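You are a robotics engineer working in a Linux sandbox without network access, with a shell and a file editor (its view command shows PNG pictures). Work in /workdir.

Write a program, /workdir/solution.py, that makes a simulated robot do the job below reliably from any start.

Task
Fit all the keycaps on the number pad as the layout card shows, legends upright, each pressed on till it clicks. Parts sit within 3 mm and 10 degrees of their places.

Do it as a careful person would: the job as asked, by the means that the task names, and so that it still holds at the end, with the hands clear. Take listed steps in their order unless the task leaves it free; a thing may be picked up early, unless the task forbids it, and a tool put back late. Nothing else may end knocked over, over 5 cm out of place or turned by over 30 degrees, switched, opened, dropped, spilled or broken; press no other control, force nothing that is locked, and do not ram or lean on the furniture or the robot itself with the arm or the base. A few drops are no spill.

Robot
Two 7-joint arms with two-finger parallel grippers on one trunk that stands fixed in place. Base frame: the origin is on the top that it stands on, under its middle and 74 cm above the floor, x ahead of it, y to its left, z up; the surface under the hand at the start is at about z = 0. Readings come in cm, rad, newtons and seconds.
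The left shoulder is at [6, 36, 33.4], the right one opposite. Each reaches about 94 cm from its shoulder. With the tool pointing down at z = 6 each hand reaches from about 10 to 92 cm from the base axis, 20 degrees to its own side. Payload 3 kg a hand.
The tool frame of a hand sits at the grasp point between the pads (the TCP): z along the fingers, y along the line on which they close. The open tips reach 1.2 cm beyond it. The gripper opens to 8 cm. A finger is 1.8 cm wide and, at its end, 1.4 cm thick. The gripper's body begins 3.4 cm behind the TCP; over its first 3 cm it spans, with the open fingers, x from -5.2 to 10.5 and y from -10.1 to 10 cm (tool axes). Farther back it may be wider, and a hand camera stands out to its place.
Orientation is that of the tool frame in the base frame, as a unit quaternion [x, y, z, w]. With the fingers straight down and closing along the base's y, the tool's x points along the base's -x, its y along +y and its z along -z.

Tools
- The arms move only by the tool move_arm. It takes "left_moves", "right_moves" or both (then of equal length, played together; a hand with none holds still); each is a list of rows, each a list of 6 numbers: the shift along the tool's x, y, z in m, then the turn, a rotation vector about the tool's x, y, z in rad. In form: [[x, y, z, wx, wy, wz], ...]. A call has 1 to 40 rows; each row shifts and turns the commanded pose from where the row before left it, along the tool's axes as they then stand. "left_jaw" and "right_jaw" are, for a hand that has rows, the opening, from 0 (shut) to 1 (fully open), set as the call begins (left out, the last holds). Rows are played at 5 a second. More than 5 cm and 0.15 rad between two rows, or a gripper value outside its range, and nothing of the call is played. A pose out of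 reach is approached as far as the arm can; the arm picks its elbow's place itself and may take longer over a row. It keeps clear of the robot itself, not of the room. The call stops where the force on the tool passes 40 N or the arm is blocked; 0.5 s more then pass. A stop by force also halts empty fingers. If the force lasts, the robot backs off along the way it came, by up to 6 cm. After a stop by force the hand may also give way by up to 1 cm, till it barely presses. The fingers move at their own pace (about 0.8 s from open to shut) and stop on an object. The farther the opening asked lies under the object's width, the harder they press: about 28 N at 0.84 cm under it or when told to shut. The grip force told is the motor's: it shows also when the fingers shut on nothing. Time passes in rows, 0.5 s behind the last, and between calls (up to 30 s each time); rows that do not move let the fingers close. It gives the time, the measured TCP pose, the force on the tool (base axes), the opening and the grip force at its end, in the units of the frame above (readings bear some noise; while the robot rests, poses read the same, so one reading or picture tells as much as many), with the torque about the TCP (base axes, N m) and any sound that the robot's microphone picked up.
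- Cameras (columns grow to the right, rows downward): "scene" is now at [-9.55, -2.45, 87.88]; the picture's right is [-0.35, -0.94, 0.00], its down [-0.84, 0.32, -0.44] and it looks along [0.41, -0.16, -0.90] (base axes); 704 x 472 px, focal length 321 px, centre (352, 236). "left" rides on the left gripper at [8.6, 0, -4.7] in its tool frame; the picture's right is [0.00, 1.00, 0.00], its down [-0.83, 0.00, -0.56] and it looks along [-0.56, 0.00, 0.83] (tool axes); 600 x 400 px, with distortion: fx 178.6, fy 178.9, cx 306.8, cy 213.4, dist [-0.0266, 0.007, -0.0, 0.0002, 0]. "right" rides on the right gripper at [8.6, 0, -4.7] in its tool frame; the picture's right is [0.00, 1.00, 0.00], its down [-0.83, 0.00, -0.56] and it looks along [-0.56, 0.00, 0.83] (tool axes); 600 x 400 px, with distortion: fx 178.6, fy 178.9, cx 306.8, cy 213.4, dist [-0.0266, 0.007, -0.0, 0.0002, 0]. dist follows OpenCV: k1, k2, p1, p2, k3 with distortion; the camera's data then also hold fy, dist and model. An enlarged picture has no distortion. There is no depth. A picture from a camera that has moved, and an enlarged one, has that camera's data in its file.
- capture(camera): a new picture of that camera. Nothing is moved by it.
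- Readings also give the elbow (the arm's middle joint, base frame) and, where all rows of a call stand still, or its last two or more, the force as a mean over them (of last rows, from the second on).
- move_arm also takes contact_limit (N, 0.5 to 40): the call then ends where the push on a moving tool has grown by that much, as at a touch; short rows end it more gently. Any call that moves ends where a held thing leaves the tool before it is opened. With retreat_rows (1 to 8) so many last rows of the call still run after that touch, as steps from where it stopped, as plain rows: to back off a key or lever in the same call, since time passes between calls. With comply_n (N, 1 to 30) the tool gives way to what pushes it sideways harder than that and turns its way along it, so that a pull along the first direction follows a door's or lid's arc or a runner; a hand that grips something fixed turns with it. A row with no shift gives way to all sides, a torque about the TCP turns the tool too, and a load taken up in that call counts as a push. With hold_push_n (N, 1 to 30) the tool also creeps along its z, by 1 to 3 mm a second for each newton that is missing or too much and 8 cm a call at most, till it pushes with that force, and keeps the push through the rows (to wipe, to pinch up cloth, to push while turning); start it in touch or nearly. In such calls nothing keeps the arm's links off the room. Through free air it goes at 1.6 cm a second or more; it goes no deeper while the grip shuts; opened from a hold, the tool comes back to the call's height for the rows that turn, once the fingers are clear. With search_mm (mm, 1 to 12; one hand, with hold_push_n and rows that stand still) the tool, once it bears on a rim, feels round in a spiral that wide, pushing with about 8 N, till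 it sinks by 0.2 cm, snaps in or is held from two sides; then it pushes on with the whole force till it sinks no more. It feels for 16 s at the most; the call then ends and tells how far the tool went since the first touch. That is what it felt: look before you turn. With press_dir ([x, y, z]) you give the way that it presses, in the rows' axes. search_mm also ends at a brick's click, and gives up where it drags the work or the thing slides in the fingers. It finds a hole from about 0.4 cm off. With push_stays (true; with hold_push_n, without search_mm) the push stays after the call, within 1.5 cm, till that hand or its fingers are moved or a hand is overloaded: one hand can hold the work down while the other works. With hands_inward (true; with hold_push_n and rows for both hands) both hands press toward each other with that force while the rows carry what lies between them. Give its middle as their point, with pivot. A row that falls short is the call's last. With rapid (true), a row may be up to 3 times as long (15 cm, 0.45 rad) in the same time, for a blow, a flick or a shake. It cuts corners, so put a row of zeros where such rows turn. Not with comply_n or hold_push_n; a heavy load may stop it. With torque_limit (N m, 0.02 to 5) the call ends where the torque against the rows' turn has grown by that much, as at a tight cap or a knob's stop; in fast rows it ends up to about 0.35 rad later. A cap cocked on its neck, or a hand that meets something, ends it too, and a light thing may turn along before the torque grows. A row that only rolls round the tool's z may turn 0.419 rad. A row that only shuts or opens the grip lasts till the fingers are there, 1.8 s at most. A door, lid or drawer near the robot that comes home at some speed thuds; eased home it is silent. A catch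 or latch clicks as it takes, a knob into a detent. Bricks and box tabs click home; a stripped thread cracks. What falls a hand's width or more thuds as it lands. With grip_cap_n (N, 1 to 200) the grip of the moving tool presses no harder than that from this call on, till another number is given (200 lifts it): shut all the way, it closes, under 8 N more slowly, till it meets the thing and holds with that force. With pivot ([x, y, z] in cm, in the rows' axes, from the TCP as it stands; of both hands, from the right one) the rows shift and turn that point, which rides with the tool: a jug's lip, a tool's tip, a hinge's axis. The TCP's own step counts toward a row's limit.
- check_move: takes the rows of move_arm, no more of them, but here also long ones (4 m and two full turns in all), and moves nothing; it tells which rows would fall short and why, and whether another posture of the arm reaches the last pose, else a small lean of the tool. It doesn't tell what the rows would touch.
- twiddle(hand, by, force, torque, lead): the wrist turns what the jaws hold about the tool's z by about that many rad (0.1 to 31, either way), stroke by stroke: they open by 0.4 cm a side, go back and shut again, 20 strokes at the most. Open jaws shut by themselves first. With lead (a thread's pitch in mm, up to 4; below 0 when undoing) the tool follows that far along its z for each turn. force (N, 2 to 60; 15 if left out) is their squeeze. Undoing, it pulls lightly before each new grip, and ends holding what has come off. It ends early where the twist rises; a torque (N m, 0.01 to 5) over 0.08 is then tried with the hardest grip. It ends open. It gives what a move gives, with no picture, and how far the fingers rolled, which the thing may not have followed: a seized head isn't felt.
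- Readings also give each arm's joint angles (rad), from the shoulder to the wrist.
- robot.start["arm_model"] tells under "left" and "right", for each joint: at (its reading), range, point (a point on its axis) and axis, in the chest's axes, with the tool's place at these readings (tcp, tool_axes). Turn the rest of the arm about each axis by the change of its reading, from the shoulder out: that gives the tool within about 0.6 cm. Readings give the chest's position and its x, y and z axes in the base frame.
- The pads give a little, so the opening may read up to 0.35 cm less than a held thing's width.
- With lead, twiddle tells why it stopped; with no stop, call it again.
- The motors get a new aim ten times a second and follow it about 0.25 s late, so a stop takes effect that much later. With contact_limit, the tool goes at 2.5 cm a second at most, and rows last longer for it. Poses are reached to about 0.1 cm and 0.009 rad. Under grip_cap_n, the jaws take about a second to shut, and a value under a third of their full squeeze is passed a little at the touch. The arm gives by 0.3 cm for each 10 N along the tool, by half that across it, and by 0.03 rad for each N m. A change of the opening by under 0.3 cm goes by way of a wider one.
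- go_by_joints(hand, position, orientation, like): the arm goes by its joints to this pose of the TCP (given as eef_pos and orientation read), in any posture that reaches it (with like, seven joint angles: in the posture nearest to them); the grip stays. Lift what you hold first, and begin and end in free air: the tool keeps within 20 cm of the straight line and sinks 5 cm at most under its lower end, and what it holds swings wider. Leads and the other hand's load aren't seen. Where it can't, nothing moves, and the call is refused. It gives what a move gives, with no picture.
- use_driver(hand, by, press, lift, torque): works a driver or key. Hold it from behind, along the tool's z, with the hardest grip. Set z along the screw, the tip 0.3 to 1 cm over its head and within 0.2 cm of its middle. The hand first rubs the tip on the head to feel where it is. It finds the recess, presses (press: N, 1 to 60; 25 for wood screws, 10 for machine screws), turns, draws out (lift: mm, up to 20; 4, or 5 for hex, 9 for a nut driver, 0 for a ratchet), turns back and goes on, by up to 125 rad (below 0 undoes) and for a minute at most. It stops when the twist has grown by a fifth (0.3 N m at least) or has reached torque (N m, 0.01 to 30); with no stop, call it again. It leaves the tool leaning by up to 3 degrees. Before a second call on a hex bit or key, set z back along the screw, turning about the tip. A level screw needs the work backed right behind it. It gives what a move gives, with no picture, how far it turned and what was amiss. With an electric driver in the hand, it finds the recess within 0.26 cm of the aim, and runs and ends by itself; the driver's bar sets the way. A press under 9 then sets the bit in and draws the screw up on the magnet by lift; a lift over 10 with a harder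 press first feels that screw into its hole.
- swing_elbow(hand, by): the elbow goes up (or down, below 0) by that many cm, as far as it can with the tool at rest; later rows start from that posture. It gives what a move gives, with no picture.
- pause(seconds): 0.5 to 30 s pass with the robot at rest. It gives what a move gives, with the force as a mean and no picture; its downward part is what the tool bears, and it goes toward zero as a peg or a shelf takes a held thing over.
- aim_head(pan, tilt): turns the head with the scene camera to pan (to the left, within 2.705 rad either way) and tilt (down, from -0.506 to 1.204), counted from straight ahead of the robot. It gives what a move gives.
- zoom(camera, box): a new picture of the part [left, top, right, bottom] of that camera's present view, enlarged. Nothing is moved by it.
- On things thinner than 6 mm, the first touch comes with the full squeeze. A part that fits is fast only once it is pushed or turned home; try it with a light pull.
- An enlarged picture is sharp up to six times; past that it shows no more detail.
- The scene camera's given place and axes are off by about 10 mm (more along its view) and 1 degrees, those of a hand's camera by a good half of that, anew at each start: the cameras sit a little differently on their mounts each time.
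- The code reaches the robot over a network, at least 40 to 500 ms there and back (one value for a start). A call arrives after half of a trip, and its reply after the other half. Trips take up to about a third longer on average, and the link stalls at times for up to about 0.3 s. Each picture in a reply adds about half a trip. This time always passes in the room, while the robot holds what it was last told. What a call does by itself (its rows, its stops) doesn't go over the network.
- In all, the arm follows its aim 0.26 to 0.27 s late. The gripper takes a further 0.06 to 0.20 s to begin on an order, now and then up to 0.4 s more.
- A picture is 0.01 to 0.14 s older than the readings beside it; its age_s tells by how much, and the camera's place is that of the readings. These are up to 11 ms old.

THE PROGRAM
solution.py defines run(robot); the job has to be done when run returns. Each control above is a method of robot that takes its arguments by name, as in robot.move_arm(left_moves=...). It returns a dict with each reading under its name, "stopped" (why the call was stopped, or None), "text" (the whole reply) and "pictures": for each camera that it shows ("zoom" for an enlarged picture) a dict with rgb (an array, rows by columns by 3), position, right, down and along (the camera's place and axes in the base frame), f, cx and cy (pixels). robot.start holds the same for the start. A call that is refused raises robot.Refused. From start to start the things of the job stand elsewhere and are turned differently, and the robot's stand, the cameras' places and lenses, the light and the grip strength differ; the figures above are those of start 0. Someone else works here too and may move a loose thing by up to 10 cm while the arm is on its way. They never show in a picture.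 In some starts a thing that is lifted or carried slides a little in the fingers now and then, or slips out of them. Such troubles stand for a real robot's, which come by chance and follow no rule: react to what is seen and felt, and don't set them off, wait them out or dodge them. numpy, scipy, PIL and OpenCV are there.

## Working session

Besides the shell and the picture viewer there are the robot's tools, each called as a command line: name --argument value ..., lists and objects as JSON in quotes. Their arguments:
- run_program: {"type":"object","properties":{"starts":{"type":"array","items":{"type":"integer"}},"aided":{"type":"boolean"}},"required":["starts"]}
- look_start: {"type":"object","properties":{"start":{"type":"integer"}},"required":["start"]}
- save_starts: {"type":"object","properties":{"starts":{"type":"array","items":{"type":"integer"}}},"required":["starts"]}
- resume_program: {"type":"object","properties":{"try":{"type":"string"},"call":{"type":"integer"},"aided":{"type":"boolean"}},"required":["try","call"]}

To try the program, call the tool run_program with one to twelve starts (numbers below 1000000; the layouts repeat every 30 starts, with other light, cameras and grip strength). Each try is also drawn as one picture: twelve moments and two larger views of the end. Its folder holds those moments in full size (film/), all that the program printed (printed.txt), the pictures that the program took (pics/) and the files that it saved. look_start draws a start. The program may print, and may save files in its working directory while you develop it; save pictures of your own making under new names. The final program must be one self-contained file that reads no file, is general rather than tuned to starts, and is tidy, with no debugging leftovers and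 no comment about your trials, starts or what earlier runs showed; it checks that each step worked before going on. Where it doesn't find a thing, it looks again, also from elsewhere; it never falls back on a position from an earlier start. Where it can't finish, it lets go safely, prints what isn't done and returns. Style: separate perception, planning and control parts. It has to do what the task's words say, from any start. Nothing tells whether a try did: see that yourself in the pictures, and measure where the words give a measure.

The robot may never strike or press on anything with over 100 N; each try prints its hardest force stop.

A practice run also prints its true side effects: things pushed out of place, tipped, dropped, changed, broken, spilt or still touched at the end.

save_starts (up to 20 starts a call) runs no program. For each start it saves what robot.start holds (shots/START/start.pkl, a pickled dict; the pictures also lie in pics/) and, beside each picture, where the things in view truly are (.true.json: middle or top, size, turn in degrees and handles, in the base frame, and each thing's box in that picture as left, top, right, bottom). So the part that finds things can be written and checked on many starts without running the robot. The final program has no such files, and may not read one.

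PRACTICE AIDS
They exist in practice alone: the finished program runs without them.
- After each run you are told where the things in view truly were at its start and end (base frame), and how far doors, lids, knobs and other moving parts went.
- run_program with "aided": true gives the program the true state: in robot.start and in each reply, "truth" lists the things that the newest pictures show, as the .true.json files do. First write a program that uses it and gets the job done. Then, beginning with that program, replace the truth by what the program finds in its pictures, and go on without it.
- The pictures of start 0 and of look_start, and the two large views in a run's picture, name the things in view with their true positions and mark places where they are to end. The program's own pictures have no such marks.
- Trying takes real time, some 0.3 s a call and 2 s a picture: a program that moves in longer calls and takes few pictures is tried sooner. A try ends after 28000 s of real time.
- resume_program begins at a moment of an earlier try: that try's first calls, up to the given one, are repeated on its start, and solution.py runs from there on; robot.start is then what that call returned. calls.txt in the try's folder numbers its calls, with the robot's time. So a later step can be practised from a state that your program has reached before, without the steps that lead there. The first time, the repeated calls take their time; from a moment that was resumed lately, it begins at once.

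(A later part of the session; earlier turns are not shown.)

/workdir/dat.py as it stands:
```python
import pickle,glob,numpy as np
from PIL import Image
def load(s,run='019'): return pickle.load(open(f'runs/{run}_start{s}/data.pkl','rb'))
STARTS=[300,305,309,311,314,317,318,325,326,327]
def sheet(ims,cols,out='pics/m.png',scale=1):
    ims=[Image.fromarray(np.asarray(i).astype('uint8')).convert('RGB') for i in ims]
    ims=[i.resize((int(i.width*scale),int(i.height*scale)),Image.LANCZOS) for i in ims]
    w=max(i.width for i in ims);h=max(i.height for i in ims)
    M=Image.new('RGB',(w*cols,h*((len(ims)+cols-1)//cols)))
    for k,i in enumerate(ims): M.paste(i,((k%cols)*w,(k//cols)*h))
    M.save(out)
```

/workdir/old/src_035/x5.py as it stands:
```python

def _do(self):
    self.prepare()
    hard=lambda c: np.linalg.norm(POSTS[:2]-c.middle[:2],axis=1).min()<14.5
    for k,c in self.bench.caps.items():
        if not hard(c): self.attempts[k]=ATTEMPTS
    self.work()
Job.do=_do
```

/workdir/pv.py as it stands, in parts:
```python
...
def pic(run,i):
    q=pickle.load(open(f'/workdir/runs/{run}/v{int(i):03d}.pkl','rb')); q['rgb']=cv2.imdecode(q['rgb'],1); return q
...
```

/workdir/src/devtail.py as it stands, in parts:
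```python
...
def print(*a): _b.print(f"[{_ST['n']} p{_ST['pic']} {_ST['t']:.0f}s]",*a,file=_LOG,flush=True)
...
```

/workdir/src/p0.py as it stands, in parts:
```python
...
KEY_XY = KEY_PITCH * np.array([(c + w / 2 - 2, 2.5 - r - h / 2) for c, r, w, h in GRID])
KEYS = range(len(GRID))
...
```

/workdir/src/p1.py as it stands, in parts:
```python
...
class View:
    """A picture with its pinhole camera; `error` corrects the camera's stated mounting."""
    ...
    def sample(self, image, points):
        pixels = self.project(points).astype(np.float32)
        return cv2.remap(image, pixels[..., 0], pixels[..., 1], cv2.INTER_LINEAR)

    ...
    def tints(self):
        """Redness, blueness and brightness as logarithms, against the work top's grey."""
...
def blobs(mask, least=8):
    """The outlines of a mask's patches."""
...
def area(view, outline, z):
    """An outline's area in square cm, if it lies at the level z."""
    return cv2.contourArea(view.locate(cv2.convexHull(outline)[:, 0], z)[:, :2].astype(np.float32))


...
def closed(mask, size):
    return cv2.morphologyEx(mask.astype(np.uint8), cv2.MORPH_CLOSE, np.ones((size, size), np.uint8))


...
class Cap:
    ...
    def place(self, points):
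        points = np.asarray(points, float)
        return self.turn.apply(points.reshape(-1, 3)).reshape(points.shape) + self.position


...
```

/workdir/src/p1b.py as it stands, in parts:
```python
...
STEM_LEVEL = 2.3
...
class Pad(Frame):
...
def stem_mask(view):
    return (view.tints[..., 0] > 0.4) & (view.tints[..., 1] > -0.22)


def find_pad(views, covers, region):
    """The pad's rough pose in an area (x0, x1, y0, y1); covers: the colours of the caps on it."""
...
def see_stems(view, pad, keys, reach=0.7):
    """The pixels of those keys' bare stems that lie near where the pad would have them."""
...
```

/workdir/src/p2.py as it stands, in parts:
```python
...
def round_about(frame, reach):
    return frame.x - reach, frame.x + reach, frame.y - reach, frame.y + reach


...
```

```bash
cd /workdir && sed -n 371,720p src/p3.py; cat src/devtail.py; cat src/x5.py
```

```text
            eyes = [spin(bearing + aside).apply([7.5, 0, 15]) for aside in (0, 30, -30)]
            if self.go_to_any(arm, looking_poses(self.bench, arm.side, point, eyes, arm.pose)[:4]):
                views.append(arm.look(point, reach + 2))
        while len(views) > 1 and self.missing:
            stray = self.recognise(views, point, reach)
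            if stray is None:
                return
            self.measured[stray.key] = stray

    def recognise(self, views, point, reach):
        """The missing cap that fits the views best, if any does; of like caps, that with the nearest stem."""
        bench, kinds, finds = self.bench, {}, []
        for key in self.missing:
            kinds.setdefault((self.legends[key].colour, *cap_size(key)), []).append(key)
        for (colour, *_), keys in kinds.items():
            cap, misfit = find_stray(views, keys[0], colour, bench.places_round(point, reach), bench.free)
            if misfit < STRAY_MISFIT:
                key = min(keys, key=lambda key: np.linalg.norm(self.pad.cap(key).middle - cap.middle))
                finds.append((misfit, replace(cap, key=key)))
        return min(finds, key=lambda find: find[0])[1] if finds else None

    def on_floor(self, cap):
        """An upright cap fitted anew, at the level of what it stands on."""
        return fit_cap(replace(cap, position=np.r_[cap.position[:2], self.bench.floor(cap.position)]))[0]

    def sight(self, arm, cap):
        """The exact pose of an upright cap, from close above it."""
        key = cap.key
        found = find_caps([arm.look(cap.middle, 3.5 + cap_size(key).sum() / 2)], self.legends, [key]).get(key)
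        if found is None:
            self.forget(key)
            self.areas.insert(0, cap.position)
            raise Setback('the cap is not where it was seen')
        found = self.on_floor(found)
        if key in self.glimpsed:
            self.scene_map.learn(self.glimpsed.pop(key).position, found.position)
        self.measured[key] = found
        if np.linalg.norm(found.position - cap.position) > 2 or abs(wrap(found.yaw - cap.yaw)) > 10:
            raise Setback('the cap has been moved')
        return found

    # ---- handling a cap --------------------------------------------------------------

    def descend(self, arm, cap, grip, way):
        """Go to the cap and lower the open fingers round it; gives the cap as last seen."""
        self.attempts[cap.key] += 1
        arm.travel(way, opening=grip.opening)
        if cap.sighting:
            cap = self.sight(arm, cap)
        take = grip.pose(arm.side, cap)
        if self.bench.shortfall(take, [grip.opening], cap.key, grip.slant) > 0.15:
            raise Setback('there is no room for the fingers')
        point = parts_at(take, grip.part)
        start = raised(take, cap.points[:, 2].max() + 0.7 - point[2], grip.slant)
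        arm.travel([start], 1.0)
        arm.settle(grip.part, parts_at(start, grip.part), 0.12, 0.3, 3)
        self.forget(cap.key)
        self.spots.insert(0, parts_at(take, grip.part * [1, 0, 1]))
        self.pressed.discard(cap.key)
        if arm.lower(arm.at(grip.part)[2] - point[2], 5, 0.2, grip.slant) and arm.at(grip.part)[2] > point[2] + 0.15:
            arm.move([start], 1.0)
            self.spots.insert(0, cap.middle)
            raise Setback('a finger met something')
        arm.settle(grip.part, point, 0.15, 0.05, 4)
        return cap

    def pick(self, arm, cap, grip, way):
        """Go to the cap, grip it and lift it."""
        cap = self.descend(arm, cap, grip, way)
        arm.set_fingers(0)
        clear = raised(arm.pose, 1.2, grip.slant)
        if not grip.holds(arm.opening):
            arm.set_fingers(arm.opening + FINGER_PLAY)
            arm.move([clear], 1.0)
            raise Setback('the fingers did not close on the cap as planned')
        self.spots.pop(0)
        arm.held = in_hand(cap, arm.position, arm.turn)
        arm.travel([clear, carrying_pose(clear, arm.held)], 1.0)

    def push(self, arm, cap, grip, way):
        """Go to the cap, and push it with one closing finger."""
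        self.descend(arm, cap, grip, way)
        arm.set_fingers(grip.width + 0.3)
        arm.move([raised(arm.pose, 1.5, grip.slant)], 0.4)

    def release(self, arm):
        """Open the fingers a little, and draw them up clear of the cap."""
        arm.set_fingers(arm.opening + FINGER_PLAY)
        self.spots.insert(0, arm.cap.middle)
        arm.held = None
        arm.move([raised(arm.pose, 0.7)], 0.2)
        arm.travel([drawn_back(raised(arm.pose, 2), 0)], 1.5)

    def put_down(self, arm):
        """Set the held cap on a free spot."""
        for pose in laying_poses(self.bench, arm.side, arm.held, arm.opening, arm.pose)[:12]:
            way = self.find_route(arm, carrying_pose(pose, arm.held), [pose])
            if way:
                arm.travel(way, 3.0)
                arm.travel([raised(pose, 1.0)], 1.0)
                arm.lower(arm.position[2] - pose[2] + 0.05, 3)
                self.release(arm)
                return
        raise Setback('there is no place to put the cap down')

    def over_stem(self, arm, grip, level):
        """The hand's pose that holds the cap over its stem, with its base at a level."""
        cap = self.pad.cap(arm.held.key, level)
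        return for_arm(arm.side, pose_at(cap.position, cap.yaw + grip.twist, grip.pitch, arm.held.position))

    def hover(self, arm, grip):
        """Bring the held cap over its stem, and make sure of the hold, the pad and the stem."""
        key = arm.held.key
        for _ in range(4):
            if not self.go_to_any(arm, [hover_pose(self.over_stem(arm, grip, RESTING_LEVEL), key)], step=3):
                raise Setback('there is no way to the pad')
            if arm.opening < grip.width - 0.12:
                raise Setback('the cap has slid in the fingers')
            stem = self.pad.place(KEY_XY[key], STEM_LEVEL)
            pad, seen = track_pad(arm.look(stem, 5), self.pad, self.seated, self.legends, arm.in_the_way())
            if pad is None:
                self.look_over_pad(arm)
                continue
            self.pad = pad
            if key not in seen and self.missing:
                self.spots.append(stem)
                raise Setback('the stem is covered')
            if np.linalg.norm(pad.place(KEY_XY[key], STEM_LEVEL) - stem) < 0.4:
                return
        raise Setback('the pad does not lie still')

    def lay_on_stem(self, arm, grip):
        base, above = arm.held.position, self.pad.cap(arm.held.key, SEATED_TOP + 0.25).position
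        # The fingertips may push the seated neighbours down, but not to the end of their travel.
        level = max(RESTING_LEVEL - 0.02, PRESSED_TOP + 0.11 + arm.at(base)[2] - arm.at(PINCH)[2])
        arm.move([self.over_stem(arm, grip, above[2])], 0.7)
        for tries_left in (2, 1, 0):
            arm.settle(base, above, 0.05, 0.2, 6)
            if arm.lower(arm.at(base)[2] - level, 4) and arm.at(base)[2] > level + 0.2:
                self.spots.append(above)
                raise Setback('something lies in the way on the pad')
            if arm.settle(base, np.r_[above[:2], level], 0.07, 0.1, 3) or not tries_left:
                break
            above[2] = level + 0.5
            arm.move([raised(arm.pose, 0.5)], 0.3)
        self.release(arm)

    def press(self, arm, key):
        """From above a cap that lies on its stem, press it home with the shut fingers."""
        cap = self.pad.cap(key, RESTING_LEVEL)
        if not shows_cap(arm.look(cap.middle, 3.5), cap, self.legends[key]):
            raise Setback('the cap does not lie right on its stem')
        start = cap.place([0, 0, CAP_HEIGHT + 0.4])
        arm.set_fingers(0)
        arm.move([pose_at(start, arm.pose[3], PITCH, PRESS)], 1.0)
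        arm.settle(PRESS, start, 0.12, 0.2, 3)
        arm.clicked = False
        for force in (5, 7, 9):
            arm.lower(arm.at(PRESS)[2] - PRESSED_TOP + 0.35, force, 0.06)
            level = arm.at(PRESS)[2]
            if arm.clicked or level > PRESSED_TOP + 0.27:
                break
        arm.move([raised(arm.pose, 0.8)], 0.2)
        arm.travel([drawn_back(raised(arm.pose, 1.5), 0)], 1.5)
        if not arm.clicked and level > PRESSED_TOP + 0.06:
            raise Setback('the cap did not go home')
        self.seated.add(key)
        self.spots.pop(0)

    def let_go(self, arm):
        """Get rid of a held cap: on a free spot, or else gently on what lies below."""
        with suppress(Setback):
            arm.move([carrying_pose(arm.pose, arm.held)], 1.0, still=4)
            if arm.opening > EMPTY:
                self.put_down(arm)
        if arm.held and arm.opening > EMPTY:
            arm.lower(arm.cap.points[:, 2].min(), 3, 0.3)
        if arm.held:
            self.areas.insert(0, arm.cap.position * [1, 1, 0])
            arm.held = None
            arm.set_fingers(arm.opening + FINGER_PLAY)

    # ---- the steps; each gives whether the arm had a way to do it --------------------

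    def seat(self, arm, cap, grip):
        take, put = grip.pose(arm.side, cap), grip.pose(arm.side, self.pad.cap(cap.key))
        above = raised(take, CLEAR_LEVEL)
        onward = next(routes(self.bench, above, hover_pose(put, cap.key)), None)
        way = onward and self.find_route(arm, grip.outlook(take), [take, above, *onward, raised(put, -0.5)])
        if way:
            self.pick(arm, cap, grip, way)
            self.hover(arm, grip)
            self.lay_on_stem(arm, grip)
            self.press(arm, cap.key)
        return bool(way)

    def fetch(self, arm, cap, grip):
        take = grip.pose(arm.side, cap)
        clear = raised(take, 1.2, grip.slant)
        way = self.find_route(arm, grip.outlook(take), [clear, take, clear, lifted(clear, CLEAR_LEVEL - 1)])
        if way and grip.pushes:
            self.push(arm, cap, grip, way)
        elif way:
            self.pick(arm, cap, grip, way)
            self.put_down(arm)
        if way:
            self.enter(arm)
        return bool(way)

    def finish(self, arm, cap, pose):
        if not self.go_to_any(arm, [pose], opening=2.2):
            return False
        self.pressed.add(cap.key)
        self.forget(cap.key)
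        self.spots.insert(0, cap.middle)
        self.press(arm, cap.key)
        return True

    # ---- the order of work -----------------------------------------------------------

    def options(self):
        """What can be done next, the most pressing first: (step, arm, cap, its argument, the hand's pose)."""
        bench = self.bench
        caps = [cap for key, cap in bench.caps.items() if self.attempts[key] < ATTEMPTS]
        on_pad = [cap for cap in caps if bench.height(cap.points, cap.key).max() > 1.5 and not cap.sighting]
        resting = [cap for cap in on_pad if cap.key not in self.pressed
                   and np.linalg.norm(cap.middle - self.pad.cap(cap.key, RESTING_LEVEL).middle) < 0.35]

        def ranked(step, caps, ways):
            options = [(cost + 2.5 * arm.parked, step, arm, cap, way) for cap in caps for arm in self.arms
                       for cost, way in ways(bench, arm.side, cap)]
            return [option[1:] for option in cheapest_first(options)]

        yield from ranked(self.finish, resting, pressing_poses)
        for cap in on_pad:
            yield from ranked(self.fetch, [cap], fetching_grips)
        yield from ranked(self.seat, [cap for cap in caps if cap.sighting], seating_grips)
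        for cap in sorted(caps, key=lambda cap: np.linalg.norm(cap.middle - CENTRE)):
            if cap.key in self.measured:
                yield from ranked(self.fetch, [cap], fetching_grips)

    def untried(self, arm, cap, pose):
        return not any(side == arm.side and (abs(pose - other) < share * np.array([1, 1, 0.3, 7, 3])).all()
                       for side, other, share in self.tried[cap.key])

    def step(self):
        """Do the next thing; gives whether there was any."""
        if not self.missing:
            self.areas, self.spots = [], []
        if self.spots or self.areas:
            self.inspect(self.spots.pop(0)) if self.spots else self.scan(self.areas.pop(0))
            return True
        for step, arm, cap, way in self.options():
            pose = way.pose(arm.side, cap) if isinstance(way, Grip) else way
            if self.untried(arm, cap, pose):
                if arm.parked:
                    self.enter(arm)
                    return True
                self.tried[cap.key].append((arm.side, pose, 1.0))
                if step(arm, cap, way):
                    return True
                self.tried[cap.key][-1] = arm.side, pose, 0.15
        for key in list(self.glimpsed)[:1]:
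            self.spots.append(self.bench.caps[key].middle)
            self.forget(key)
        return bool(self.spots)

    def recover(self):
        """After a setback: empty the working hand, and bring its arm into a fresh posture."""
        for arm in self.arms:
            if not arm.parked:
                with suppress(Setback):
                    if arm.held:
                        self.let_go(arm)
                    arm.rise(8, 1.0)
                    self.enter(arm)

    def take_stock(self):
        """Find everything anew."""
        self.survey(0)
        self.look_over_pad(self.arm_over(self.pad.place([0, 0], STEM_LEVEL), 16))
        self.spots.append(self.pad.place([0, 0], STEM_LEVEL))

    def work(self):
        """Go on step by step, as long as there is anything to do."""
        setbacks = 0
        for _ in range(400):
            done = len(self.seated)
            try:
                if setbacks >= PATIENCE:
                    setbacks = 0
                    self.take_stock()
                if not self.step():
                    return
            except Setback:
                setbacks += 1
                self.recover()
            if len(self.seated) > done:
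                setbacks = 0

    def prepare(self):
        for arm in self.arms:
            arm.rise(38)
        for arm in sorted(self.arms, key=lambda arm: -arm.position[1] * OUTWARD[arm.side]):
            arm.swing(STATIONS[1:])
            arm.parked = True
        self.read_card()
        for pan in (0, 0.2, -0.2):
            with suppress(Setback):
                seen = self.survey(pan).place([0, 0], 0)
                for arm in self.arms:
                    self.calibrate(arm)
                if np.linalg.norm(seen - self.pad.place([0, 0], 0)) < 4:
                    self.scene_map.learn(seen, self.pad.place([0, 0], 0))
                    return
        raise Setback('the hand cameras could not be set against the pad')

    def do(self):
        self.prepare()
        self.work()
        for _ in range(3):
            if len(self.seated) < len(KEYS):
                with suppress(Setback):
                    self.take_stock()
                self.tried, self.attempts = {key: [] for key in KEYS}, dict.fromkeys(KEYS, 0)
                self.work()
        self.seated &= set(self.look_over_pad(self.arm_over(self.pad.place([0, 0], STEM_LEVEL), 16)))

    def clear_away(self):
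        for arm in self.arms:
            with suppress(Setback):
                if arm.held:
                    self.let_go(arm)
                arm.rise(38)


def run(robot):
    job = Job(robot)
    try:
        job.do()
    except Setback as setback:
        print(f'Stopped because {setback}.')
    job.clear_away()
    left = [f'row {GRID[key][1] + 1}, column {GRID[key][0] + 1}' for key in KEYS if key not in job.seated]
    print('Not done: the caps in ' + '; '.join(left) if left else 'All the caps are fitted.')

# ---- development harness
import time as _time, pickle as _pickle, traceback as _tb, builtins as _b
NAMES=['num lock','slash','star','seven','eight','nine','four','five','six','one','two','three','minus','plus','enter','zero','dot']
_LOG=open('log.txt','w'); _TR={}; _ST={'n':0,'t':0,'pic':0,'chk':0}; _EV=[]
np.set_printoptions(legacy='1.25'); _T0=_time.time()
def print(*a): _b.print(f"[{_ST['n']} p{_ST['pic']} {_ST['t']:.0f}s]",*a,file=_LOG,flush=True)
def _ev(s): _EV.append(s); print('!!',s)
class _Proxy:
    def __init__(s,r): s._r=r; s.start=r.start; s.Refused=r.Refused; s._f=open('replies.txt','w')
    def __getattr__(s,n):
        def f(**k):
            if _time.time()-_T0>3000: raise TimeoutError('dev time cap')
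            if n=='go_by_joints' and _ST.get('L',{}).get(k['hand']+'_eef_pos',[0,0,40])[2]<25: _ev('low swing '+str(_ST['L'][k['hand']+'_eef_pos']))
            try: L=getattr(s._r,n)(**k)
            except s._r.Refused as e: _ev(f'REFUSED {n} {str(e)[:150]}'); raise
            _ST['n']+=1; _ST['t']=L.get('t',_ST['t']); _ST['L']=L if 'left_eef_pos' in L else _ST.get('L',{})
            for t in L.get('truth',[]) if L.get('pictures') else []: _TR[t['name']]=t
            for p in L.get('pictures',{}).values():
                _ST['pic']+=1; q=dict(p); q['rgb']=cv2.imencode('.png',p['rgb'])[1]; q['n']=_ST['n']; q['truth']=L.get('truth')
                _pickle.dump(q,open(f"v{_ST['pic']:03d}.pkl",'wb'))
            s._f.write(f"--- {_ST['n']} {n} {({a:(b if 'moves' not in a else len(b)) for a,b in k.items()})}\n{L['text'][:900]}\n"); s._f.flush()
            if L.get('stopped') and 'as was asked' not in L['stopped']: _ev('STOP '+L['stopped'][:90])
            if 'heard' in L['text'] and 'snap' not in L['text']: _ev('HEARD '+str([l for l in L['text'].splitlines() if 'heard' in l]))
            return L
        return f
def _truth(k): return _TR.get(NAMES[k]+' keycap')
def _wrap(owner,name,after=None,before=None):
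    o=getattr(owner,name) if owner else globals()[name]
    def f(*a,**k):
        if before: before(*a)
        r=o(*a,**k)
        if after: after(r,*a)
        return r
    f.__name__=name
    if owner: setattr(owner,name,f)
    else: globals()[name]=f
def _r(x,n=2): return np.round(np.asarray(x,float),n).tolist()
def _err(c):
    t=_truth(c.key); return t and ('err',_r(c.middle-t['centre']),round(wrap(c.yaw-t['yaw']),1),'tilt',t.get('tilt'))
def _tilt(c): return round(np.degrees(np.arccos(np.clip(c.turn.apply([0,0,1])[2],-1,1))))
def _sb(s,m): Exception.__init__(s,m); _ev('setback: '+m[:100])
Setback.__init__=_sb
for _n in('seat','fetch','finish'):
    _wrap(Job,_n,lambda r,*a:r or print('  refused'),lambda j,arm,c,g,_n=_n:print(_n,arm.side,NAMES[c.key],_r(c.middle,1),round(c.yaw),'tilt',_tilt(c),(g.twist,g.pitch,round(g.width,2),round(g.level,2),_r(g.part[:2]),g.slant,'push'*int(g.pushes)) if isinstance(g,Grip) else _r(g)))
_wrap(Job,'sight',lambda c,*a:print('  sight',_r(c.position),round(c.yaw,1),_err(c)))
_wrap(Job,'pick',lambda r,j,arm,*a:print('  held',_r(arm.held.position),'opening',arm.opening))
_wrap(Job,'release',None,lambda j,arm:print('  release',_r(arm.cap.position),'tilt',_tilt(arm.cap),'off',_r(arm.cap.position-j.pad.cap(arm.held.key).position),'opening',arm.opening))
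_wrap(Job,'scan',lambda r,j,p:print('  spots',_r(j.spots,1)),lambda j,p:print('scan',_r(p,1),[NAMES[k] for k in j.missing]))
_wrap(Job,'inspect',lambda r,j,p:print('  still missing',[NAMES[k] for k in j.missing]),lambda j,p:print('inspect',_r(p,1),[NAMES[k] for k in j.missing]))
_wrap(Job,'survey',lambda r,j,p:print('survey',r,len(j.glimpsed),'trays',len(j.trays),'boards',len(j.boards),'tents',_r(j.tents,1),'areas',_r(j.areas,1)))
_wrap(Job,'look_over_pad',lambda r,j,a:print('  pad',j.pad,len(r)))
_wrap(Job,'enter',None,lambda j,a:print('  enter',a.side))
_wrap(None,'calibrate',lambda r,s,p:print('calibrated',len(s),_r(r[0],3),round(r[2],4),r[1]))
_wrap(None,'track_pad',lambda r,v,p,*a:print('  track',r[0] and _r([r[0].x-p.x,r[0].y-p.y,r[0].yaw-p.yaw]),len(r[1])))
def _shown(r,v,c,l):
    s,p=read_legend(v,c,l,margin=12); print('  shows',r,round(s,2),_r(p-c.position),_err(c))
_wrap(None,'shows_cap',_shown)
def _low(r,arm,by,force,*a): print('    lower',force,r,'pinch',_r(arm.at(PINCH)[2]),'F',_ST['L'].get(arm.side+'_wrist_force'),'click' if 'snap' in _ST['L']['text'] else '')
_wrap(Arm,'lower',_low)
def _stray(r,views,key,colour,places,free):
    c,m=r; print('  stray',NAMES[key],len(views),len(places),round(m,3),c and (_r(c.middle),'tilt',_tilt(c),_err(c)))
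_wrap(None,'find_stray',_stray)
def _dump(j,views,point,reach):
    _pickle.dump(dict(pic=_ST['pic'],n=len(views),point=point,reach=reach,err=[np.r_[a.camera_error] for a in j.arms if not a.parked][0],missing=j.missing,seated=j.seated,pad=(j.pad.x,j.pad.y,j.pad.yaw),trays=[(t.x,t.y,t.yaw) for t in j.trays],caps={k:(c.position,c.turn.as_quat()) for k,c in j.bench.caps.items()},truth=dict(_TR)),open(f"rec{_ST['pic']:03d}.pkl",'wb'))
_wrap(Job,'recognise',None,_dump)
_wrap(Job,'read_card',lambda r,j:_pickle.dump([(l.colour,l.face) for l in j.legends],open('legends.pkl','wb')))
_run=run
def run(robot):
    t0=_time.time()
    try: _run(_Proxy(robot))
    except Exception: print(_tb.format_exc()); _b.print(_tb.format_exc()[-600:])
    print('real',round(_time.time()-t0)); _b.print(len(_EV),'events;',''.join(open('log.txt').readlines()[-2:])[-300:])
def _do(self):
    self.prepare()
    hard={k for k,c in self.bench.caps.items() if np.linalg.norm(POSTS[:2]-c.middle[:2],axis=1).min()<14.5 or np.linalg.norm(c.middle[:2])<11}|self.missing
    for k in KEYS:
        if k not in hard: self.attempts[k]=ATTEMPTS
    self.glimpsed=dict(sorted(self.glimpsed.items(),key=lambda i:i[0] not in hard))
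    step=self.step
    self.step=lambda: not hard<=self.seated and step()
    self.work(); print('hard',[NAMES[k] for k in hard],'left',[NAMES[k] for k in hard-self.seated]); self.seated=set(KEYS)
Job.do=_do
```

```bash
cd /workdir && cat runs/038_start3/log.txt | head -60; ls runs/038_start3 | head -50; cat pv.py rp.py
```

```text
[25 p15 24s] survey Pad(x=26.199999999999996, y=-5.7999999999995, yaw=-90) 17 trays 2 boards 3 tents [[[46.1, -25.1], [51.0, 16.5]], [[53.7, 25.5], [53.2, 67.8]]] areas []
[25 p15 24s]   enter left
[49 p22 68s] calibrated 7 [-0.029, 0.154, -0.866, 0.002, -0.003, -0.001, -0.0] 0.0063 Pad(x=27.406149294001256, y=-6.5130946605091395, yaw=-89.88687936344401)
[49 p22 68s]   enter right
[78 p29 117s] Traceback (most recent call last):
  File "solution.py", line 1891, in run
    try: _run(_Proxy(robot))
         ~~~~^^^^^^^^^^^^^^^
  File "solution.py", line 1815, in run
    job.do()
    ~~~~~~^^
  File "solution.py", line 1895, in _do
    self.prepare()
    ~~~~~~~~~~~~^^
  File "solution.py", line 1787, in prepare
    self.calibrate(arm)
    ~~~~~~~~~~~~~~^^^^^
  File "solution.py", line 1427, in calibrate
    error, pad, misfit = calibrate(sightings, self.pad)
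                         ~~~~~~~~~^^^^^^^^^^^^^^^^^^^^^
  File "solution.py", line 1852, in f
    r=o(*a,**k)
  File "solution.py", line 483, in calibrate
    fit = least_squares(misfit, np.zeros(10), loss='soft_l1', f_scale=0.03, x_scale='jac')
    return func(*args, **kwargs)
    vector_fun = VectorFunction(
        fun_wrapped,
    ...<6 lines>...
        workers=workers
    )
    self._update_fun()
    ~~~~~~~~~~~~~~~~^^
    self.f = self.fun_wrapped(xp_copy(self.x))
             ~~~~~~~~~~~~~~~~^^^^^^^^^^^^^^^^^
    return np.atleast_1d(self.fun(x))
                         ~~~~~~~~^^^
    return self.f(x, *self.args, **self.kwargs)
           ~~~~~~^^^^^^^^^^^^^^^^^^^^^^^^^^^^^^
  File "solution.py", line 479, in misfit
    gaps = [view.correct(numbers[:7]).locate(list(stems.values()), STEM_LEVEL)
            ~~~~~~~~~~~~~~~~~~~~~~~~~~~~~~~~^^^^^^^^^^^^^^^^^^^^^^^^^^^^^^^^^^
  File "solution.py", line 67, in locate
    flat = (np.asarray(pixels, float) - self.centre) / self.f
            ~~~~~~~~~~~~~~~~~~~~~~~~~~^~~~~~~~~~~~~
ValueError: operands could not be broadcast together with shapes (0,) (2,) 

[78 p29 117s] real 124
calls.txt
film
film.png
legends.pkl
log.txt
pics
printed.txt
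replies.txt
solution.py
v001.pkl
v002.pkl
v003.pkl
v004.pkl
v005.pkl
v006.pkl
v007.pkl
v008.pkl
v009.pkl
v010.pkl
v011.pkl
v012.pkl
v013.pkl
v014.pkl
v015.pkl
v016.pkl
v017.pkl
v018.pkl
v019.pkl
v020.pkl
v021.pkl
v022.pkl
v023.pkl
v024.pkl
v025.pkl
v026.pkl
v027.pkl
v028.pkl
v029.pkl
import sys,pickle,cv2,numpy as np
from dat import sheet
def pic(run,i):
    q=pickle.load(open(f'/workdir/runs/{run}/v{int(i):03d}.pkl','rb')); q['rgb']=cv2.imdecode(q['rgb'],1); return q
if __name__=='__main__':
    run=sys.argv[1]; cols=int(sys.argv[2]); sc=float(sys.argv[3]); ims=[]
    for i in sys.argv[4:]:
        r,i=i.split(':') if ':' in i else (run,i)
        im=pic(r,i)['rgb'].copy(); cv2.putText(im,i,(4,24),0,.8,(255,255,0),2); ims.append(im)
    sheet(ims,cols,scale=sc)
import sys,re
run=sys.argv[1]; T=open(f'/workdir/runs/{run}/replies.txt').read().split('--- ')[1:]
want=set()
for a in sys.argv[2:]:
    lo,_,hi=a.partition('-'); want|=set(range(int(lo),int(hi or lo)+1))
for t in T:
    n=int(t.split()[0])
    if n in want:
        L=t.splitlines(); side='left' if 'left' in L[0] else 'right'
        if 'check_move' in L[0]: print(L[0],' '.join(L[1:])[:230])
        else: print(re.sub("[{}']|_moves|move_arm ",'',L[0])[:70],'|',' '.join(re.sub(side+'_|eef_|wrist_|,','',l) for l in L[1:] if (l.startswith(side+'_') and any(w in l for w in('pos','wrist_force:','opening','gripper'))) or 'heard' in l or 'short' in l)[:230])
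```

```bash
cd /workdir && cat runs/038_start20/log.txt | cut -c1-220 | head -150
```

```text
[25 p15 21s] survey Pad(x=27.599999999999994, y=2.8000000000006224, yaw=-90) 17 trays 2 boards 2 tents [[[46.1, -16.3], [45.7, 23.9]], [[53.6, 33.5], [51.9, 73.3]]] areas []
[25 p15 21s]   enter left
[49 p22 58s] calibrated 7 [0.267, 0.217, -1.09, -0.003, -0.008, 0.009, -0.0] 0.0071 Pad(x=27.429600364348815, y=3.5032768664597493, yaw=-90.00082367152538)
[49 p22 58s]   enter right
[78 p29 101s] calibrated 7 [0.777, -0.1, -0.087, 0.004, -0.002, 0.004, 0.0] 0.0043 Pad(x=27.421984163748007, y=3.502109830933409, yaw=-90.1256202702911)
[78 p29 101s] inspect [15.0, 25.9, 0.8] ['nine']
[81 p30 104s]   still missing []
[81 p30 104s] fetch right nine [15.1, 26.8, 0.6] -105 tilt 0 (105, 41, 2.15, -0.2, [-0.9, 2.48], 1.5, 'push')
[85 p31 124s]   sight [15.11, 26.72, 0.0] -105.6 ('err', [0.01, -0.08, -0.03], 0.4, 'tilt', 0)
[88 p31 130s]     lower 5 False pinch 0.45 F [0.4, -0.4, -0.4] 
[91 p31 138s]   enter right
[93 p31 143s] inspect [15.1, 24.2, 0.4] ['nine']
[96 p32 146s]   still missing []
[96 p32 146s] fetch right nine [14.8, 24.6, 0.6] -101 tilt 0 (90, 43, 1.8, -0.2, [-0.9, 0.0], 0, '')
[99 p33 156s]   sight [14.79, 24.58, 0.0] -101.1 ('err', [-0.01, -0.02, -0.03], -0.1, 'tilt', 0)
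[101 p33 160s]     lower 5 False pinch 0.48 F [0.9, -0.5, -0.3] 
[103 p33 165s]   held [-1.13, -0.0, 1.44] opening 1.56
[107 p33 174s]     lower 3 True pinch 0.46 F [-0.8, 1.1, 0.8] 
[107 p33 174s]   release [17.97, -7.92, -0.01] tilt 0 off [-11.35, -10.46, -2.25] opening 1.56
[110 p33 178s]   enter right
[112 p33 182s] inspect [18.0, -7.9, 0.6] ['nine']
[115 p34 185s]   still missing []
[115 p34 185s] seat right nine [18.0, -7.9, 0.6] -60 tilt 0 (90, 15, 1.4, 0.17, [-0.7, 0.0], 0, '')
[118 p35 188s]   sight [18.0, -7.92, 0.0] -60.0 ('err', [0.0, -0.02, -0.03], 0.0, 'tilt', 0)
[120 p35 192s]     lower 5 False pinch 0.77 F [0.1, -0.5, 0.2] 
[123 p35 197s] !! setback: the fingers did not close on the cap as planned
[124 p35 199s]   enter right
[126 p35 203s] inspect [18.0, -7.9, 0.7] ['nine']
[141 p40 213s]   stray nine 5 1536 inf None
[141 p40 213s]   still missing ['nine']
[141 p40 213s] inspect [12.0, 3.7, 0.8] ['two', 'nine']
[144 p41 216s]   still missing ['nine']
[144 p41 216s] inspect [34.2, -16.3, 0.8] ['nine', 'four']
[147 p42 219s]   still missing ['nine']
[147 p42 219s] inspect [23.9, -31.6, 0.8] ['eight', 'nine']
[150 p43 222s]   still missing ['nine']
[150 p43 222s] inspect [20.0, 31.9, 0.8] ['six', 'nine']
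[153 p44 227s]   still missing ['nine']
[153 p44 227s] inspect [24.4, 24.8, 0.8] ['nine', 'five']
[156 p45 228s]   still missing ['nine']
[156 p45 228s] inspect [36.2, 4.3, 0.8] ['slash', 'nine']
[159 p46 232s]   still missing ['nine']
[159 p46 232s] inspect [22.6, -21.6, 0.8] ['plus', 'nine']
[162 p47 236s]   still missing ['nine']
[162 p47 236s] inspect [17.7, -14.7, 0.8] ['star', 'nine']
[165 p48 238s]   still missing ['nine']
[165 p48 238s] inspect [14.1, 10.1, 0.8] ['one', 'nine']
[168 p49 240s]   still missing ['nine']
[168 p49 240s] inspect [27.6, -15.5, 0.8] ['nine', 'zero']
[171 p50 243s]   still missing ['nine']
[171 p50 243s] inspect [38.0, -19.5, 0.8] ['seven', 'nine']
[174 p51 246s]   still missing ['nine']
[174 p51 246s] inspect [40.7, 5.5, 0.8] ['three', 'nine']
[177 p52 249s]   still missing ['nine']
[177 p52 249s] inspect [14.6, -2.8, 0.8] ['minus', 'nine']
[180 p53 252s]   still missing ['nine']
[180 p53 252s] inspect [41.9, -0.1, 0.8] ['nine', 'enter']
[183 p54 255s]   still missing ['nine']
[183 p54 255s] inspect [41.9, 9.8, 0.8] ['dot', 'nine']
[186 p55 258s]   still missing ['nine']
[186 p55 258s] inspect [31.3, 32.1, 0.8] ['num lock', 'nine']
[189 p56 261s]   still missing ['nine']
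[189 p56 261s] hard ['nine'] left ['nine']
[191 p56 265s] All the caps are fitted.
[191 p56 265s] real 344
```

```bash
cd /workdir && python3 pv.py 038_start3 4 0.5 23 24 25 26 27 28 29 && cp pics/m.png pics/a.png; python3 rp.py 038_start20 115-126; python3 pv.py 038_start20 3 0.6 34 35 36 37 && cp pics/m.png pics/b.png
```

```text
115 zoom camera: right, box: [228, 109, 368, 202] | 
116 check_move {'right_moves': 5} every row is in reach
117 right: 5, right_jaw: 0.275 | pos: [18.72 -7.6 6.49] force: [0.6 -0.2 0.5] opening: 2.34 gripper_force: 0.1
118 zoom camera: right, box: [232, 194, 364, 282] | 
119 right: 5 | pos: [17.68 -8.19 3.27] force: [-0.5 0.2 -0.9] opening: 2.24 gripper_force: 0.1
120 right: 6, contact_limit: 5 | pos: [17.71 -8.2 2.11] force: [0.1 -0.5 0.2] opening: 2.24 gripper_force: 0.0
121 right: 3, grip_cap_n: 8, right_jaw: 0.0 | pos: [17.71 -8.2 2.1] force: [0.0 0.1 0.1] opening: 0.0 gripper_force: 10.1
122 right: 3, grip_cap_n: 8, right_jaw: 0.1 | pos: [17.71 -8.2 2.1] force: [1.0 -0.8 -0.1] opening: 0.78 gripper_force: 0.0
123 right: 2 | pos: [17.66 -8.14 3.25] force: [0.1 -0.2 0.3] opening: 0.78 gripper_force: 0.0
124 right: 7 | pos: [17.73 -8.16 8.11] force: [0.5 0.1 0.9] opening: 0.78 gripper_force: 0.1
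125 right: 9 | pos: [17.51 -8.2 37.89] force: [-0.3 0.8 -0.3] opening: 0.78 gripper_force: 0.1
126 go_by_joints hand: right, position: [33.9724485721799, -0.75028906 | pos: [33.98 -0.72 40.03] force: [-0.3 -0.2 -0.3] opening: 0.78 gripper_force: 0.0
```

View /workdir/pics/a.png

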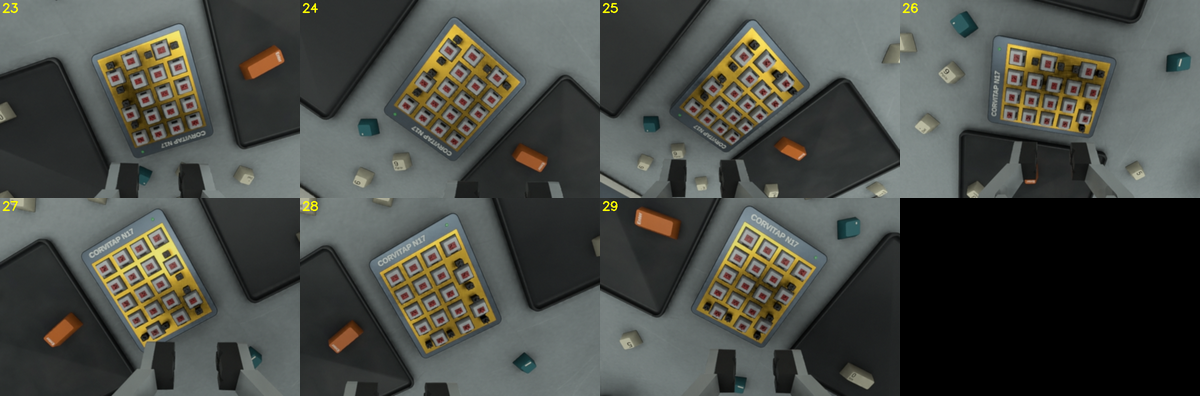

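View /workdir/pics/b.png

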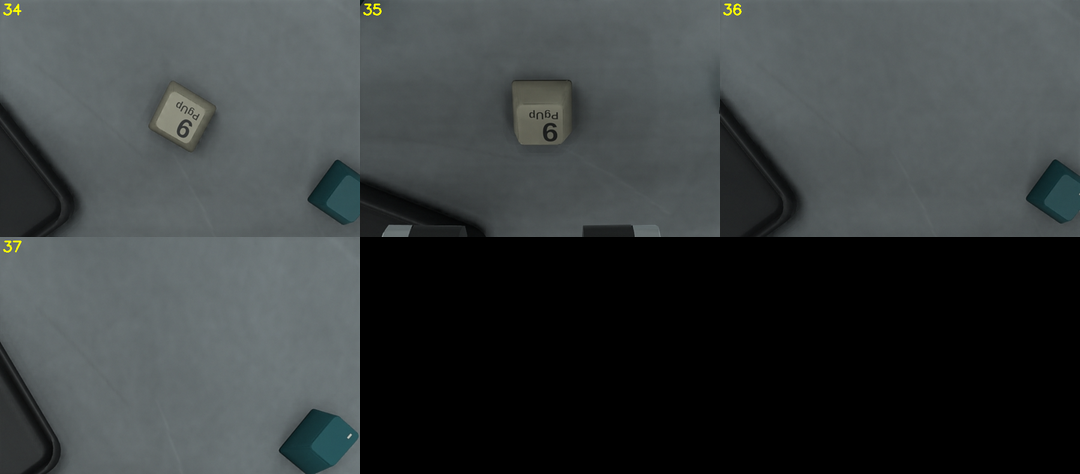

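```bash
cd /workdir && cat dev.py && cat > v31.py <<'E'
from dev import *
from pv import pic
import sys
pad=Pad(27.406,-6.513,-89.887)
for i in range(16,30):
    v=View(pic('038_start3',i))
    p=find_pad([v],{},round_about(pad,6))
    s=see_stems(v,p,KEYS) if p else None
    scale=v.scale(pad.place([0,0],STEM_LEVEL))
    ar=sorted(round(area(v,o,STEM_LEVEL),2) for o in blobs(closed(stem_mask(v), max(1, int(0.12 * scale)))))
    print(i,p,s and len(s),ar)
    if p:
        pts=p.place(KEY_XY,STEM_LEVEL)[None]
        print('   red',np.round(v.sample(v.tints[...,0].copy(),pts)[0],2).tolist(),'blue',np.round(v.sample(v.tints[...,1].copy(),pts)[0],2).tolist())
    pad=p or pad
E
python3 v31.py
```

```text
from dat import *
exec(''.join(open(f'src/{n}.py').read() for n in('p0','p1','p1b','p1c','p2','p3')))
NAMES=['num lock','slash','star','seven','eight','nine','four','five','six','one','two','three','minus','plus','enter','zero','dot']
16 Pad(x=np.float64(27.205999999999957), y=np.float64(-6.513000000000041), yaw=-90) 17 [0.23, 0.23, 0.25, 0.25, 0.25, 0.25, 0.26, 0.26, 0.26, 0.26, 0.26, 0.26, 0.27, 0.27, 0.27, 0.27, 0.27]
   red [0.8999999761581421, 0.9200000166893005, 1.090000033378601, 0.9800000190734863, 1.0499999523162842, 1.149999976158142, 0.949999988079071, 0.9100000262260437, 0.8899999856948853, 0.7400000095367432, 0.7799999713897705, 0.6800000071525574, 1.2300000190734863, 0.9599999785423279, 0.3700000047683716, 0.3100000023841858, 0.25] blue [-0.0, -0.029999999329447746, -0.029999999329447746, -0.019999999552965164, -0.009999999776482582, -0.0, -0.009999999776482582, -0.029999999329447746, -0.029999999329447746, -0.019999999552965164, -0.009999999776482582, -0.009999999776482582, -0.03999999910593033, -0.009999999776482582, -0.009999999776482582, 0.0, -0.009999999776482582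]
17 Pad(x=np.float64(27.405999999999914), y=np.float64(-6.313000000000084), yaw=-90) 13 [0.21, 0.21, 0.21, 0.22, 0.23, 0.23, 0.23, 0.23, 0.23, 0.23, 0.24, 0.25, 0.25, 0.25, 0.25, 0.25, 0.27]
   red [1.0499999523162842, 0.9399999976158142, 0.8700000047683716, 0.9399999976158142, 0.9700000286102295, 0.8899999856948853, 0.8999999761581421, 1.0099999904632568, 1.0399999618530273, 0.6899999976158142, 0.6299999952316284, 0.7400000095367432, 0.8100000023841858, 0.949999988079071, 0.5799999833106995, 0.4000000059604645, 0.38999998569488525] blue [-0.029999999329447746, -0.029999999329447746, -0.009999999776482582, -0.029999999329447746, -0.009999999776482582, -0.019999999552965164, -0.019999999552965164, -0.009999999776482582, -0.009999999776482582, -0.019999999552965164, -0.03999999910593033, -0.019999999552965164, -0.029999999329447746, -0.009999999776482582, -0.019999999552965164, -0.009999999776482582, -0.009999999776482582]
18 Pad(x=np.float64(27.20599999999987), y=np.float64(-6.713000000000125), yaw=-90) 17 [0.25, 0.27, 0.27, 0.27, 0.27, 0.27, 0.28, 0.28, 0.28, 0.28, 0.28, 0.28, 0.28, 0.28, 0.29, 0.3, 0.31]
   red [0.9300000071525574, 0.9399999976158142, 1.059999942779541, 0.9399999976158142, 0.9900000095367432, 1.159999966621399, 0.9900000095367432, 1.149999976158142, 1.059999942779541, 1.0299999713897705, 0.9599999785423279, 0.9300000071525574, 0.75, 0.7799999713897705, 0.6200000047683716, 0.6200000047683716, 0.6700000166893005] blue [-0.03999999910593033, -0.029999999329447746, -0.009999999776482582, -0.019999999552965164, -0.019999999552965164, -0.019999999552965164, -0.05000000074505806, -0.029999999329447746, -0.05000000074505806, -0.029999999329447746, -0.019999999552965164, -0.019999999552965164, -0.029999999329447746, -0.029999999329447746, -0.009999999776482582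, -0.009999999776482582, -0.0]
19 Pad(x=np.float64(27.40599999999983), y=np.float64(-6.513000000000169), yaw=-90) 13 [0.21, 0.21, 0.21, 0.22, 0.22, 0.23, 0.24, 0.25, 0.25, 0.25, 0.25, 0.25, 0.25, 0.26, 0.26, 0.26, 0.27]
   red [0.6399999856948853, 0.8299999833106995, 0.699999988079071, 0.8199999928474426, 0.9399999976158142, 0.7300000190734863, 1.0399999618530273, 0.9900000095367432, 0.7599999904632568, 1.0199999809265137, 0.9200000166893005, 0.6700000166893005, 0.6000000238418579, 0.5899999737739563, 0.4399999976158142, 0.6200000047683716, 0.4099999964237213] blue [-0.019999999552965164, -0.009999999776482582, -0.0, -0.03999999910593033, -0.029999999329447746, -0.029999999329447746, -0.05000000074505806, -0.019999999552965164, -0.019999999552965164, -0.009999999776482582, -0.05000000074505806, -0.009999999776482582, -0.009999999776482582, -0.019999999552965164, 0.0, -0.009999999776482582, -0.009999999776482582]
20 Pad(x=np.float64(27.605999999999785), y=np.float64(-6.713000000000211), yaw=-90) 11 [0.19, 0.19, 0.2, 0.2, 0.22, 0.22, 0.22, 0.23, 0.24, 0.25, 0.25, 0.25, 0.25, 0.25, 0.26, 0.26, 0.26]
   red [0.5699999928474426, 0.6200000047683716, 0.5299999713897705, 0.7200000286102295, 0.699999988079071, 0.7200000286102295, 0.7200000286102295, 0.8100000023841858, 0.8199999928474426, 0.8700000047683716, 0.8600000143051147, 0.7799999713897705, 0.5099999904632568, 0.8500000238418579, 0.5899999737739563, 0.7599999904632568, 0.5699999928474426] blue [-0.019999999552965164, -0.029999999329447746, -0.019999999552965164, -0.019999999552965164, -0.019999999552965164, -0.019999999552965164, -0.019999999552965164, -0.029999999329447746, -0.009999999776482582, -0.029999999329447746, -0.009999999776482582, -0.009999999776482582, -0.019999999552965164, -0.019999999552965164, -0.029999999329447746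, -0.009999999776482582, -0.009999999776482582]
21 Pad(x=np.float64(27.405999999999743), y=np.float64(-6.513000000000254), yaw=-90) 12 [0.2, 0.2, 0.22, 0.22, 0.22, 0.22, 0.23, 0.23, 0.23, 0.23, 0.23, 0.24, 0.24, 0.24, 0.24, 0.24, 0.25]
   red [0.6100000143051147, 0.6200000047683716, 0.6299999952316284, 0.6499999761581421, 0.6499999761581421, 0.6299999952316284, 0.699999988079071, 0.7300000190734863, 0.6899999976158142, 0.8199999928474426, 0.7300000190734863, 0.6299999952316284, 0.6499999761581421, 0.6899999976158142, 0.6700000166893005, 0.7699999809265137, 0.6000000238418579] blue [-0.009999999776482582, -0.009999999776482582, -0.019999999552965164, -0.029999999329447746, -0.019999999552965164, -0.009999999776482582, -0.029999999329447746, -0.029999999329447746, -0.029999999329447746, -0.019999999552965164, -0.019999999552965164, -0.019999999552965164, -0.009999999776482582, -0.009999999776482582, -0.009999999776482582, -0.009999999776482582, -0.009999999776482582]
22 Pad(x=np.float64(27.4059999999997), y=np.float64(-6.713000000000296), yaw=-90) 11 [0.2, 0.2, 0.2, 0.21, 0.21, 0.22, 0.22, 0.23, 0.24, 0.25, 0.25, 0.25, 0.25, 0.25, 0.26, 0.26, 0.26]
   red [0.699999988079071, 0.5699999928474426, 0.5299999713897705, 0.8100000023841858, 0.7699999809265137, 0.5799999833106995, 1.0199999809265137, 0.9200000166893005, 0.7699999809265137, 1.059999942779541, 0.9200000166893005, 0.949999988079071, 0.49000000953674316, 0.49000000953674316, 0.7099999785423279, 0.7300000190734863, 0.5699999928474426] blue [-0.029999999329447746, -0.009999999776482582, -0.019999999552965164, -0.03999999910593033, -0.019999999552965164, -0.029999999329447746, -0.03999999910593033, -0.019999999552965164, -0.009999999776482582, -0.05999999865889549, -0.019999999552965164, -0.029999999329447746, -0.009999999776482582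, -0.019999999552965164, -0.009999999776482582, -0.019999999552965164, -0.009999999776482582]
23 Pad(x=np.float64(27.20599999999966), y=np.float64(-6.113000000000341), yaw=-90) 1 [0.18, 0.2, 0.2, 0.2, 0.2, 0.21, 0.21, 0.21, 0.21, 0.21, 0.21, 0.21, 0.21, 0.22, 0.22, 0.22, 0.22]
   red [0.8899999856948853, 0.8799999952316284, 0.8100000023841858, 0.8299999833106995, 0.8899999856948853, 1.0, 0.3700000047683716, 0.44999998807907104, 0.6299999952316284, 0.029999999329447746, 0.03999999910593033, 0.05999999865889549, 0.25, 0.18000000715255737, 0.019999999552965164, 0.029999999329447746, 0.009999999776482582] blue [-0.0, -0.009999999776482582, -0.009999999776482582, -0.029999999329447746, -0.019999999552965164, -0.019999999552965164, -0.009999999776482582, -0.009999999776482582, -0.009999999776482582, -0.0, 0.0, 0.0, 0.0, 0.0, -0.0, -0.0, -0.0]
24 Pad(x=np.float64(26.805999999999617), y=np.float64(-5.913000000000384), yaw=-90) 3 [0.18, 0.2, 0.21, 0.21, 0.21, 0.21, 0.21, 0.21, 0.21, 0.22, 0.22, 0.22, 0.22, 0.22, 0.22, 0.22, 0.22]
   red [0.23000000417232513, 0.5400000214576721, 0.6499999761581421, 0.33000001311302185, 0.8999999761581421, 0.8600000143051147, 0.3700000047683716, 0.8399999737739563, 0.8500000238418579, 0.18000000715255737, 0.3199999928474426, 0.36000001430511475, 0.550000011920929, 0.9100000262260437, 0.1599999964237213, 0.03999999910593033, 0.03999999910593033] blue [0.0, -0.0, -0.009999999776482582, -0.0, -0.019999999552965164, -0.0, -0.009999999776482582, -0.019999999552965164, -0.009999999776482582, -0.0, -0.009999999776482582, -0.009999999776482582, -0.009999999776482582, -0.029999999329447746, -0.0, 0.0, 0.0]
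25 Pad(x=np.float64(27.205999999999573), y=np.float64(-6.5130000000004244), yaw=-90) {} [0.17, 0.17, 0.17, 0.17, 0.18, 0.18, 0.18, 0.18, 0.18, 0.18, 0.18, 0.19, 0.19, 0.19, 0.19, 0.19, 0.2]
   red [0.3400000035762787, 0.49000000953674316, 0.27000001072883606, 0.49000000953674316, 0.8999999761581421, 0.8999999761581421, 0.2800000011920929, 0.6200000047683716, 0.699999988079071, 0.029999999329447746, 0.03999999910593033, 0.05000000074505806, 0.11999999731779099, 0.23999999463558197, 0.019999999552965164, 0.15000000596046448, 0.10999999940395355] blue [-0.009999999776482582, -0.009999999776482582, -0.009999999776482582, -0.009999999776482582, -0.03999999910593033, -0.009999999776482582, 0.0, -0.009999999776482582, -0.009999999776482582, -0.0, 0.0, -0.0, -0.0, 0.0, -0.0, -0.4000000059604645, -0.2800000011920929]
26 Pad(x=np.float64(27.00599999999953), y=np.float64(-6.713000000000466), yaw=-90) {} [0.16, 0.16, 0.16, 0.17, 0.17, 0.17, 0.17, 0.19, 0.19, 0.19, 0.2, 0.2, 0.2, 0.2, 0.2, 0.21, 0.21]
   red [0.09000000357627869, 0.09000000357627869, 0.07000000029802322, 0.2800000011920929, 0.7699999809265137, 0.8700000047683716, 0.3199999928474426, 0.8399999737739563, 0.9900000095367432, 0.09000000357627869, 0.12999999523162842, 0.20999999344348907, 0.05000000074505806, 0.30000001192092896, 0.029999999329447746, 0.18000000715255737, 0.10000000149011612] blue [-0.009999999776482582, -0.0, -0.0, -0.009999999776482582, -0.009999999776482582, -0.03999999910593033, -0.009999999776482582, -0.019999999552965164, -0.029999999329447746, -0.009999999776482582, 0.009999999776482582, -0.0, -0.0, -0.009999999776482582, -0.0, -0.44999998807907104, -0.15000000596046448]
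27 Pad(x=np.float64(27.205999999999488), y=np.float64(-7.113000000000508), yaw=-90) {} [0.15, 0.15, 0.15, 0.16, 0.17, 0.17, 0.17, 0.18, 0.18, 0.18, 0.18, 0.19, 0.2, 0.2, 0.21, 0.21, 0.21]
   red [0.36000001430511475, 0.5299999713897705, 0.49000000953674316, 0.44999998807907104, 0.6200000047683716, 0.5799999833106995, 0.3700000047683716, 0.6600000262260437, 0.699999988079071, 0.05999999865889549, 0.09000000357627869, 0.11999999731779099, 0.3700000047683716, 0.49000000953674316, 0.03999999910593033, 0.14000000059604645, 0.07999999821186066] blue [-0.009999999776482582, -0.009999999776482582, -0.009999999776482582, -0.009999999776482582, -0.019999999552965164, -0.019999999552965164, -0.009999999776482582, -0.009999999776482582, -0.019999999552965164, -0.0, -0.0, -0.0, -0.019999999552965164, -0.019999999552965164, 0.0, -0.33000001311302185, -0.11999999731779099]
28 Pad(x=np.float64(27.405999999999445), y=np.float64(-6.513000000000552), yaw=-90) 1 [0.19, 0.2, 0.2, 0.2, 0.2, 0.2, 0.21, 0.21, 0.21, 0.21, 0.21, 0.21, 0.21, 0.21, 0.21, 0.21, 0.22]
   red [0.27000001072883606, 0.23000000417232513, 0.1599999964237213, 0.6600000262260437, 0.7400000095367432, 0.6700000166893005, 0.6899999976158142, 0.9200000166893005, 0.8299999833106995, 0.4399999976158142, 0.6800000071525574, 0.7699999809265137, 0.10999999940395355, 0.6800000071525574, 0.3700000047683716, 0.17000000178813934, 0.23000000417232513] blue [-0.009999999776482582, -0.009999999776482582, -0.009999999776482582, -0.029999999329447746, -0.029999999329447746, -0.009999999776482582, -0.029999999329447746, -0.029999999329447746, -0.029999999329447746, -0.009999999776482582, -0.009999999776482582, -0.019999999552965164, -0.009999999776482582, -0.019999999552965164, -0.009999999776482582, -0.009999999776482582, -0.009999999776482582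]
29 Pad(x=np.float64(27.6059999999994), y=np.float64(-6.713000000000594), yaw=-90) {} [0.16, 0.17, 0.17, 0.18, 0.18, 0.18, 0.19, 0.19, 0.19, 0.2, 0.2, 0.2, 0.2, 0.2, 0.21, 0.21, 0.22]
   red [0.41999998688697815, 0.4000000059604645, 0.3700000047683716, 0.6100000143051147, 0.800000011920929, 0.8100000023841858, 0.5899999737739563, 0.8199999928474426, 0.7699999809265137, 0.05999999865889549, 0.10999999940395355, 0.10000000149011612, 0.10999999940395355, 0.12999999523162842, 0.10000000149011612, 0.18000000715255737, 0.1899999976158142] blue [-0.009999999776482582, -0.019999999552965164, -0.009999999776482582, -0.029999999329447746, -0.019999999552965164, -0.029999999329447746, -0.019999999552965164, -0.009999999776482582, -0.019999999552965164, -0.009999999776482582, -0.009999999776482582, -0.009999999776482582, -0.0, -0.0, -0.1599999964237213, -0.44999998807907104, -0.46000000834465027]
```

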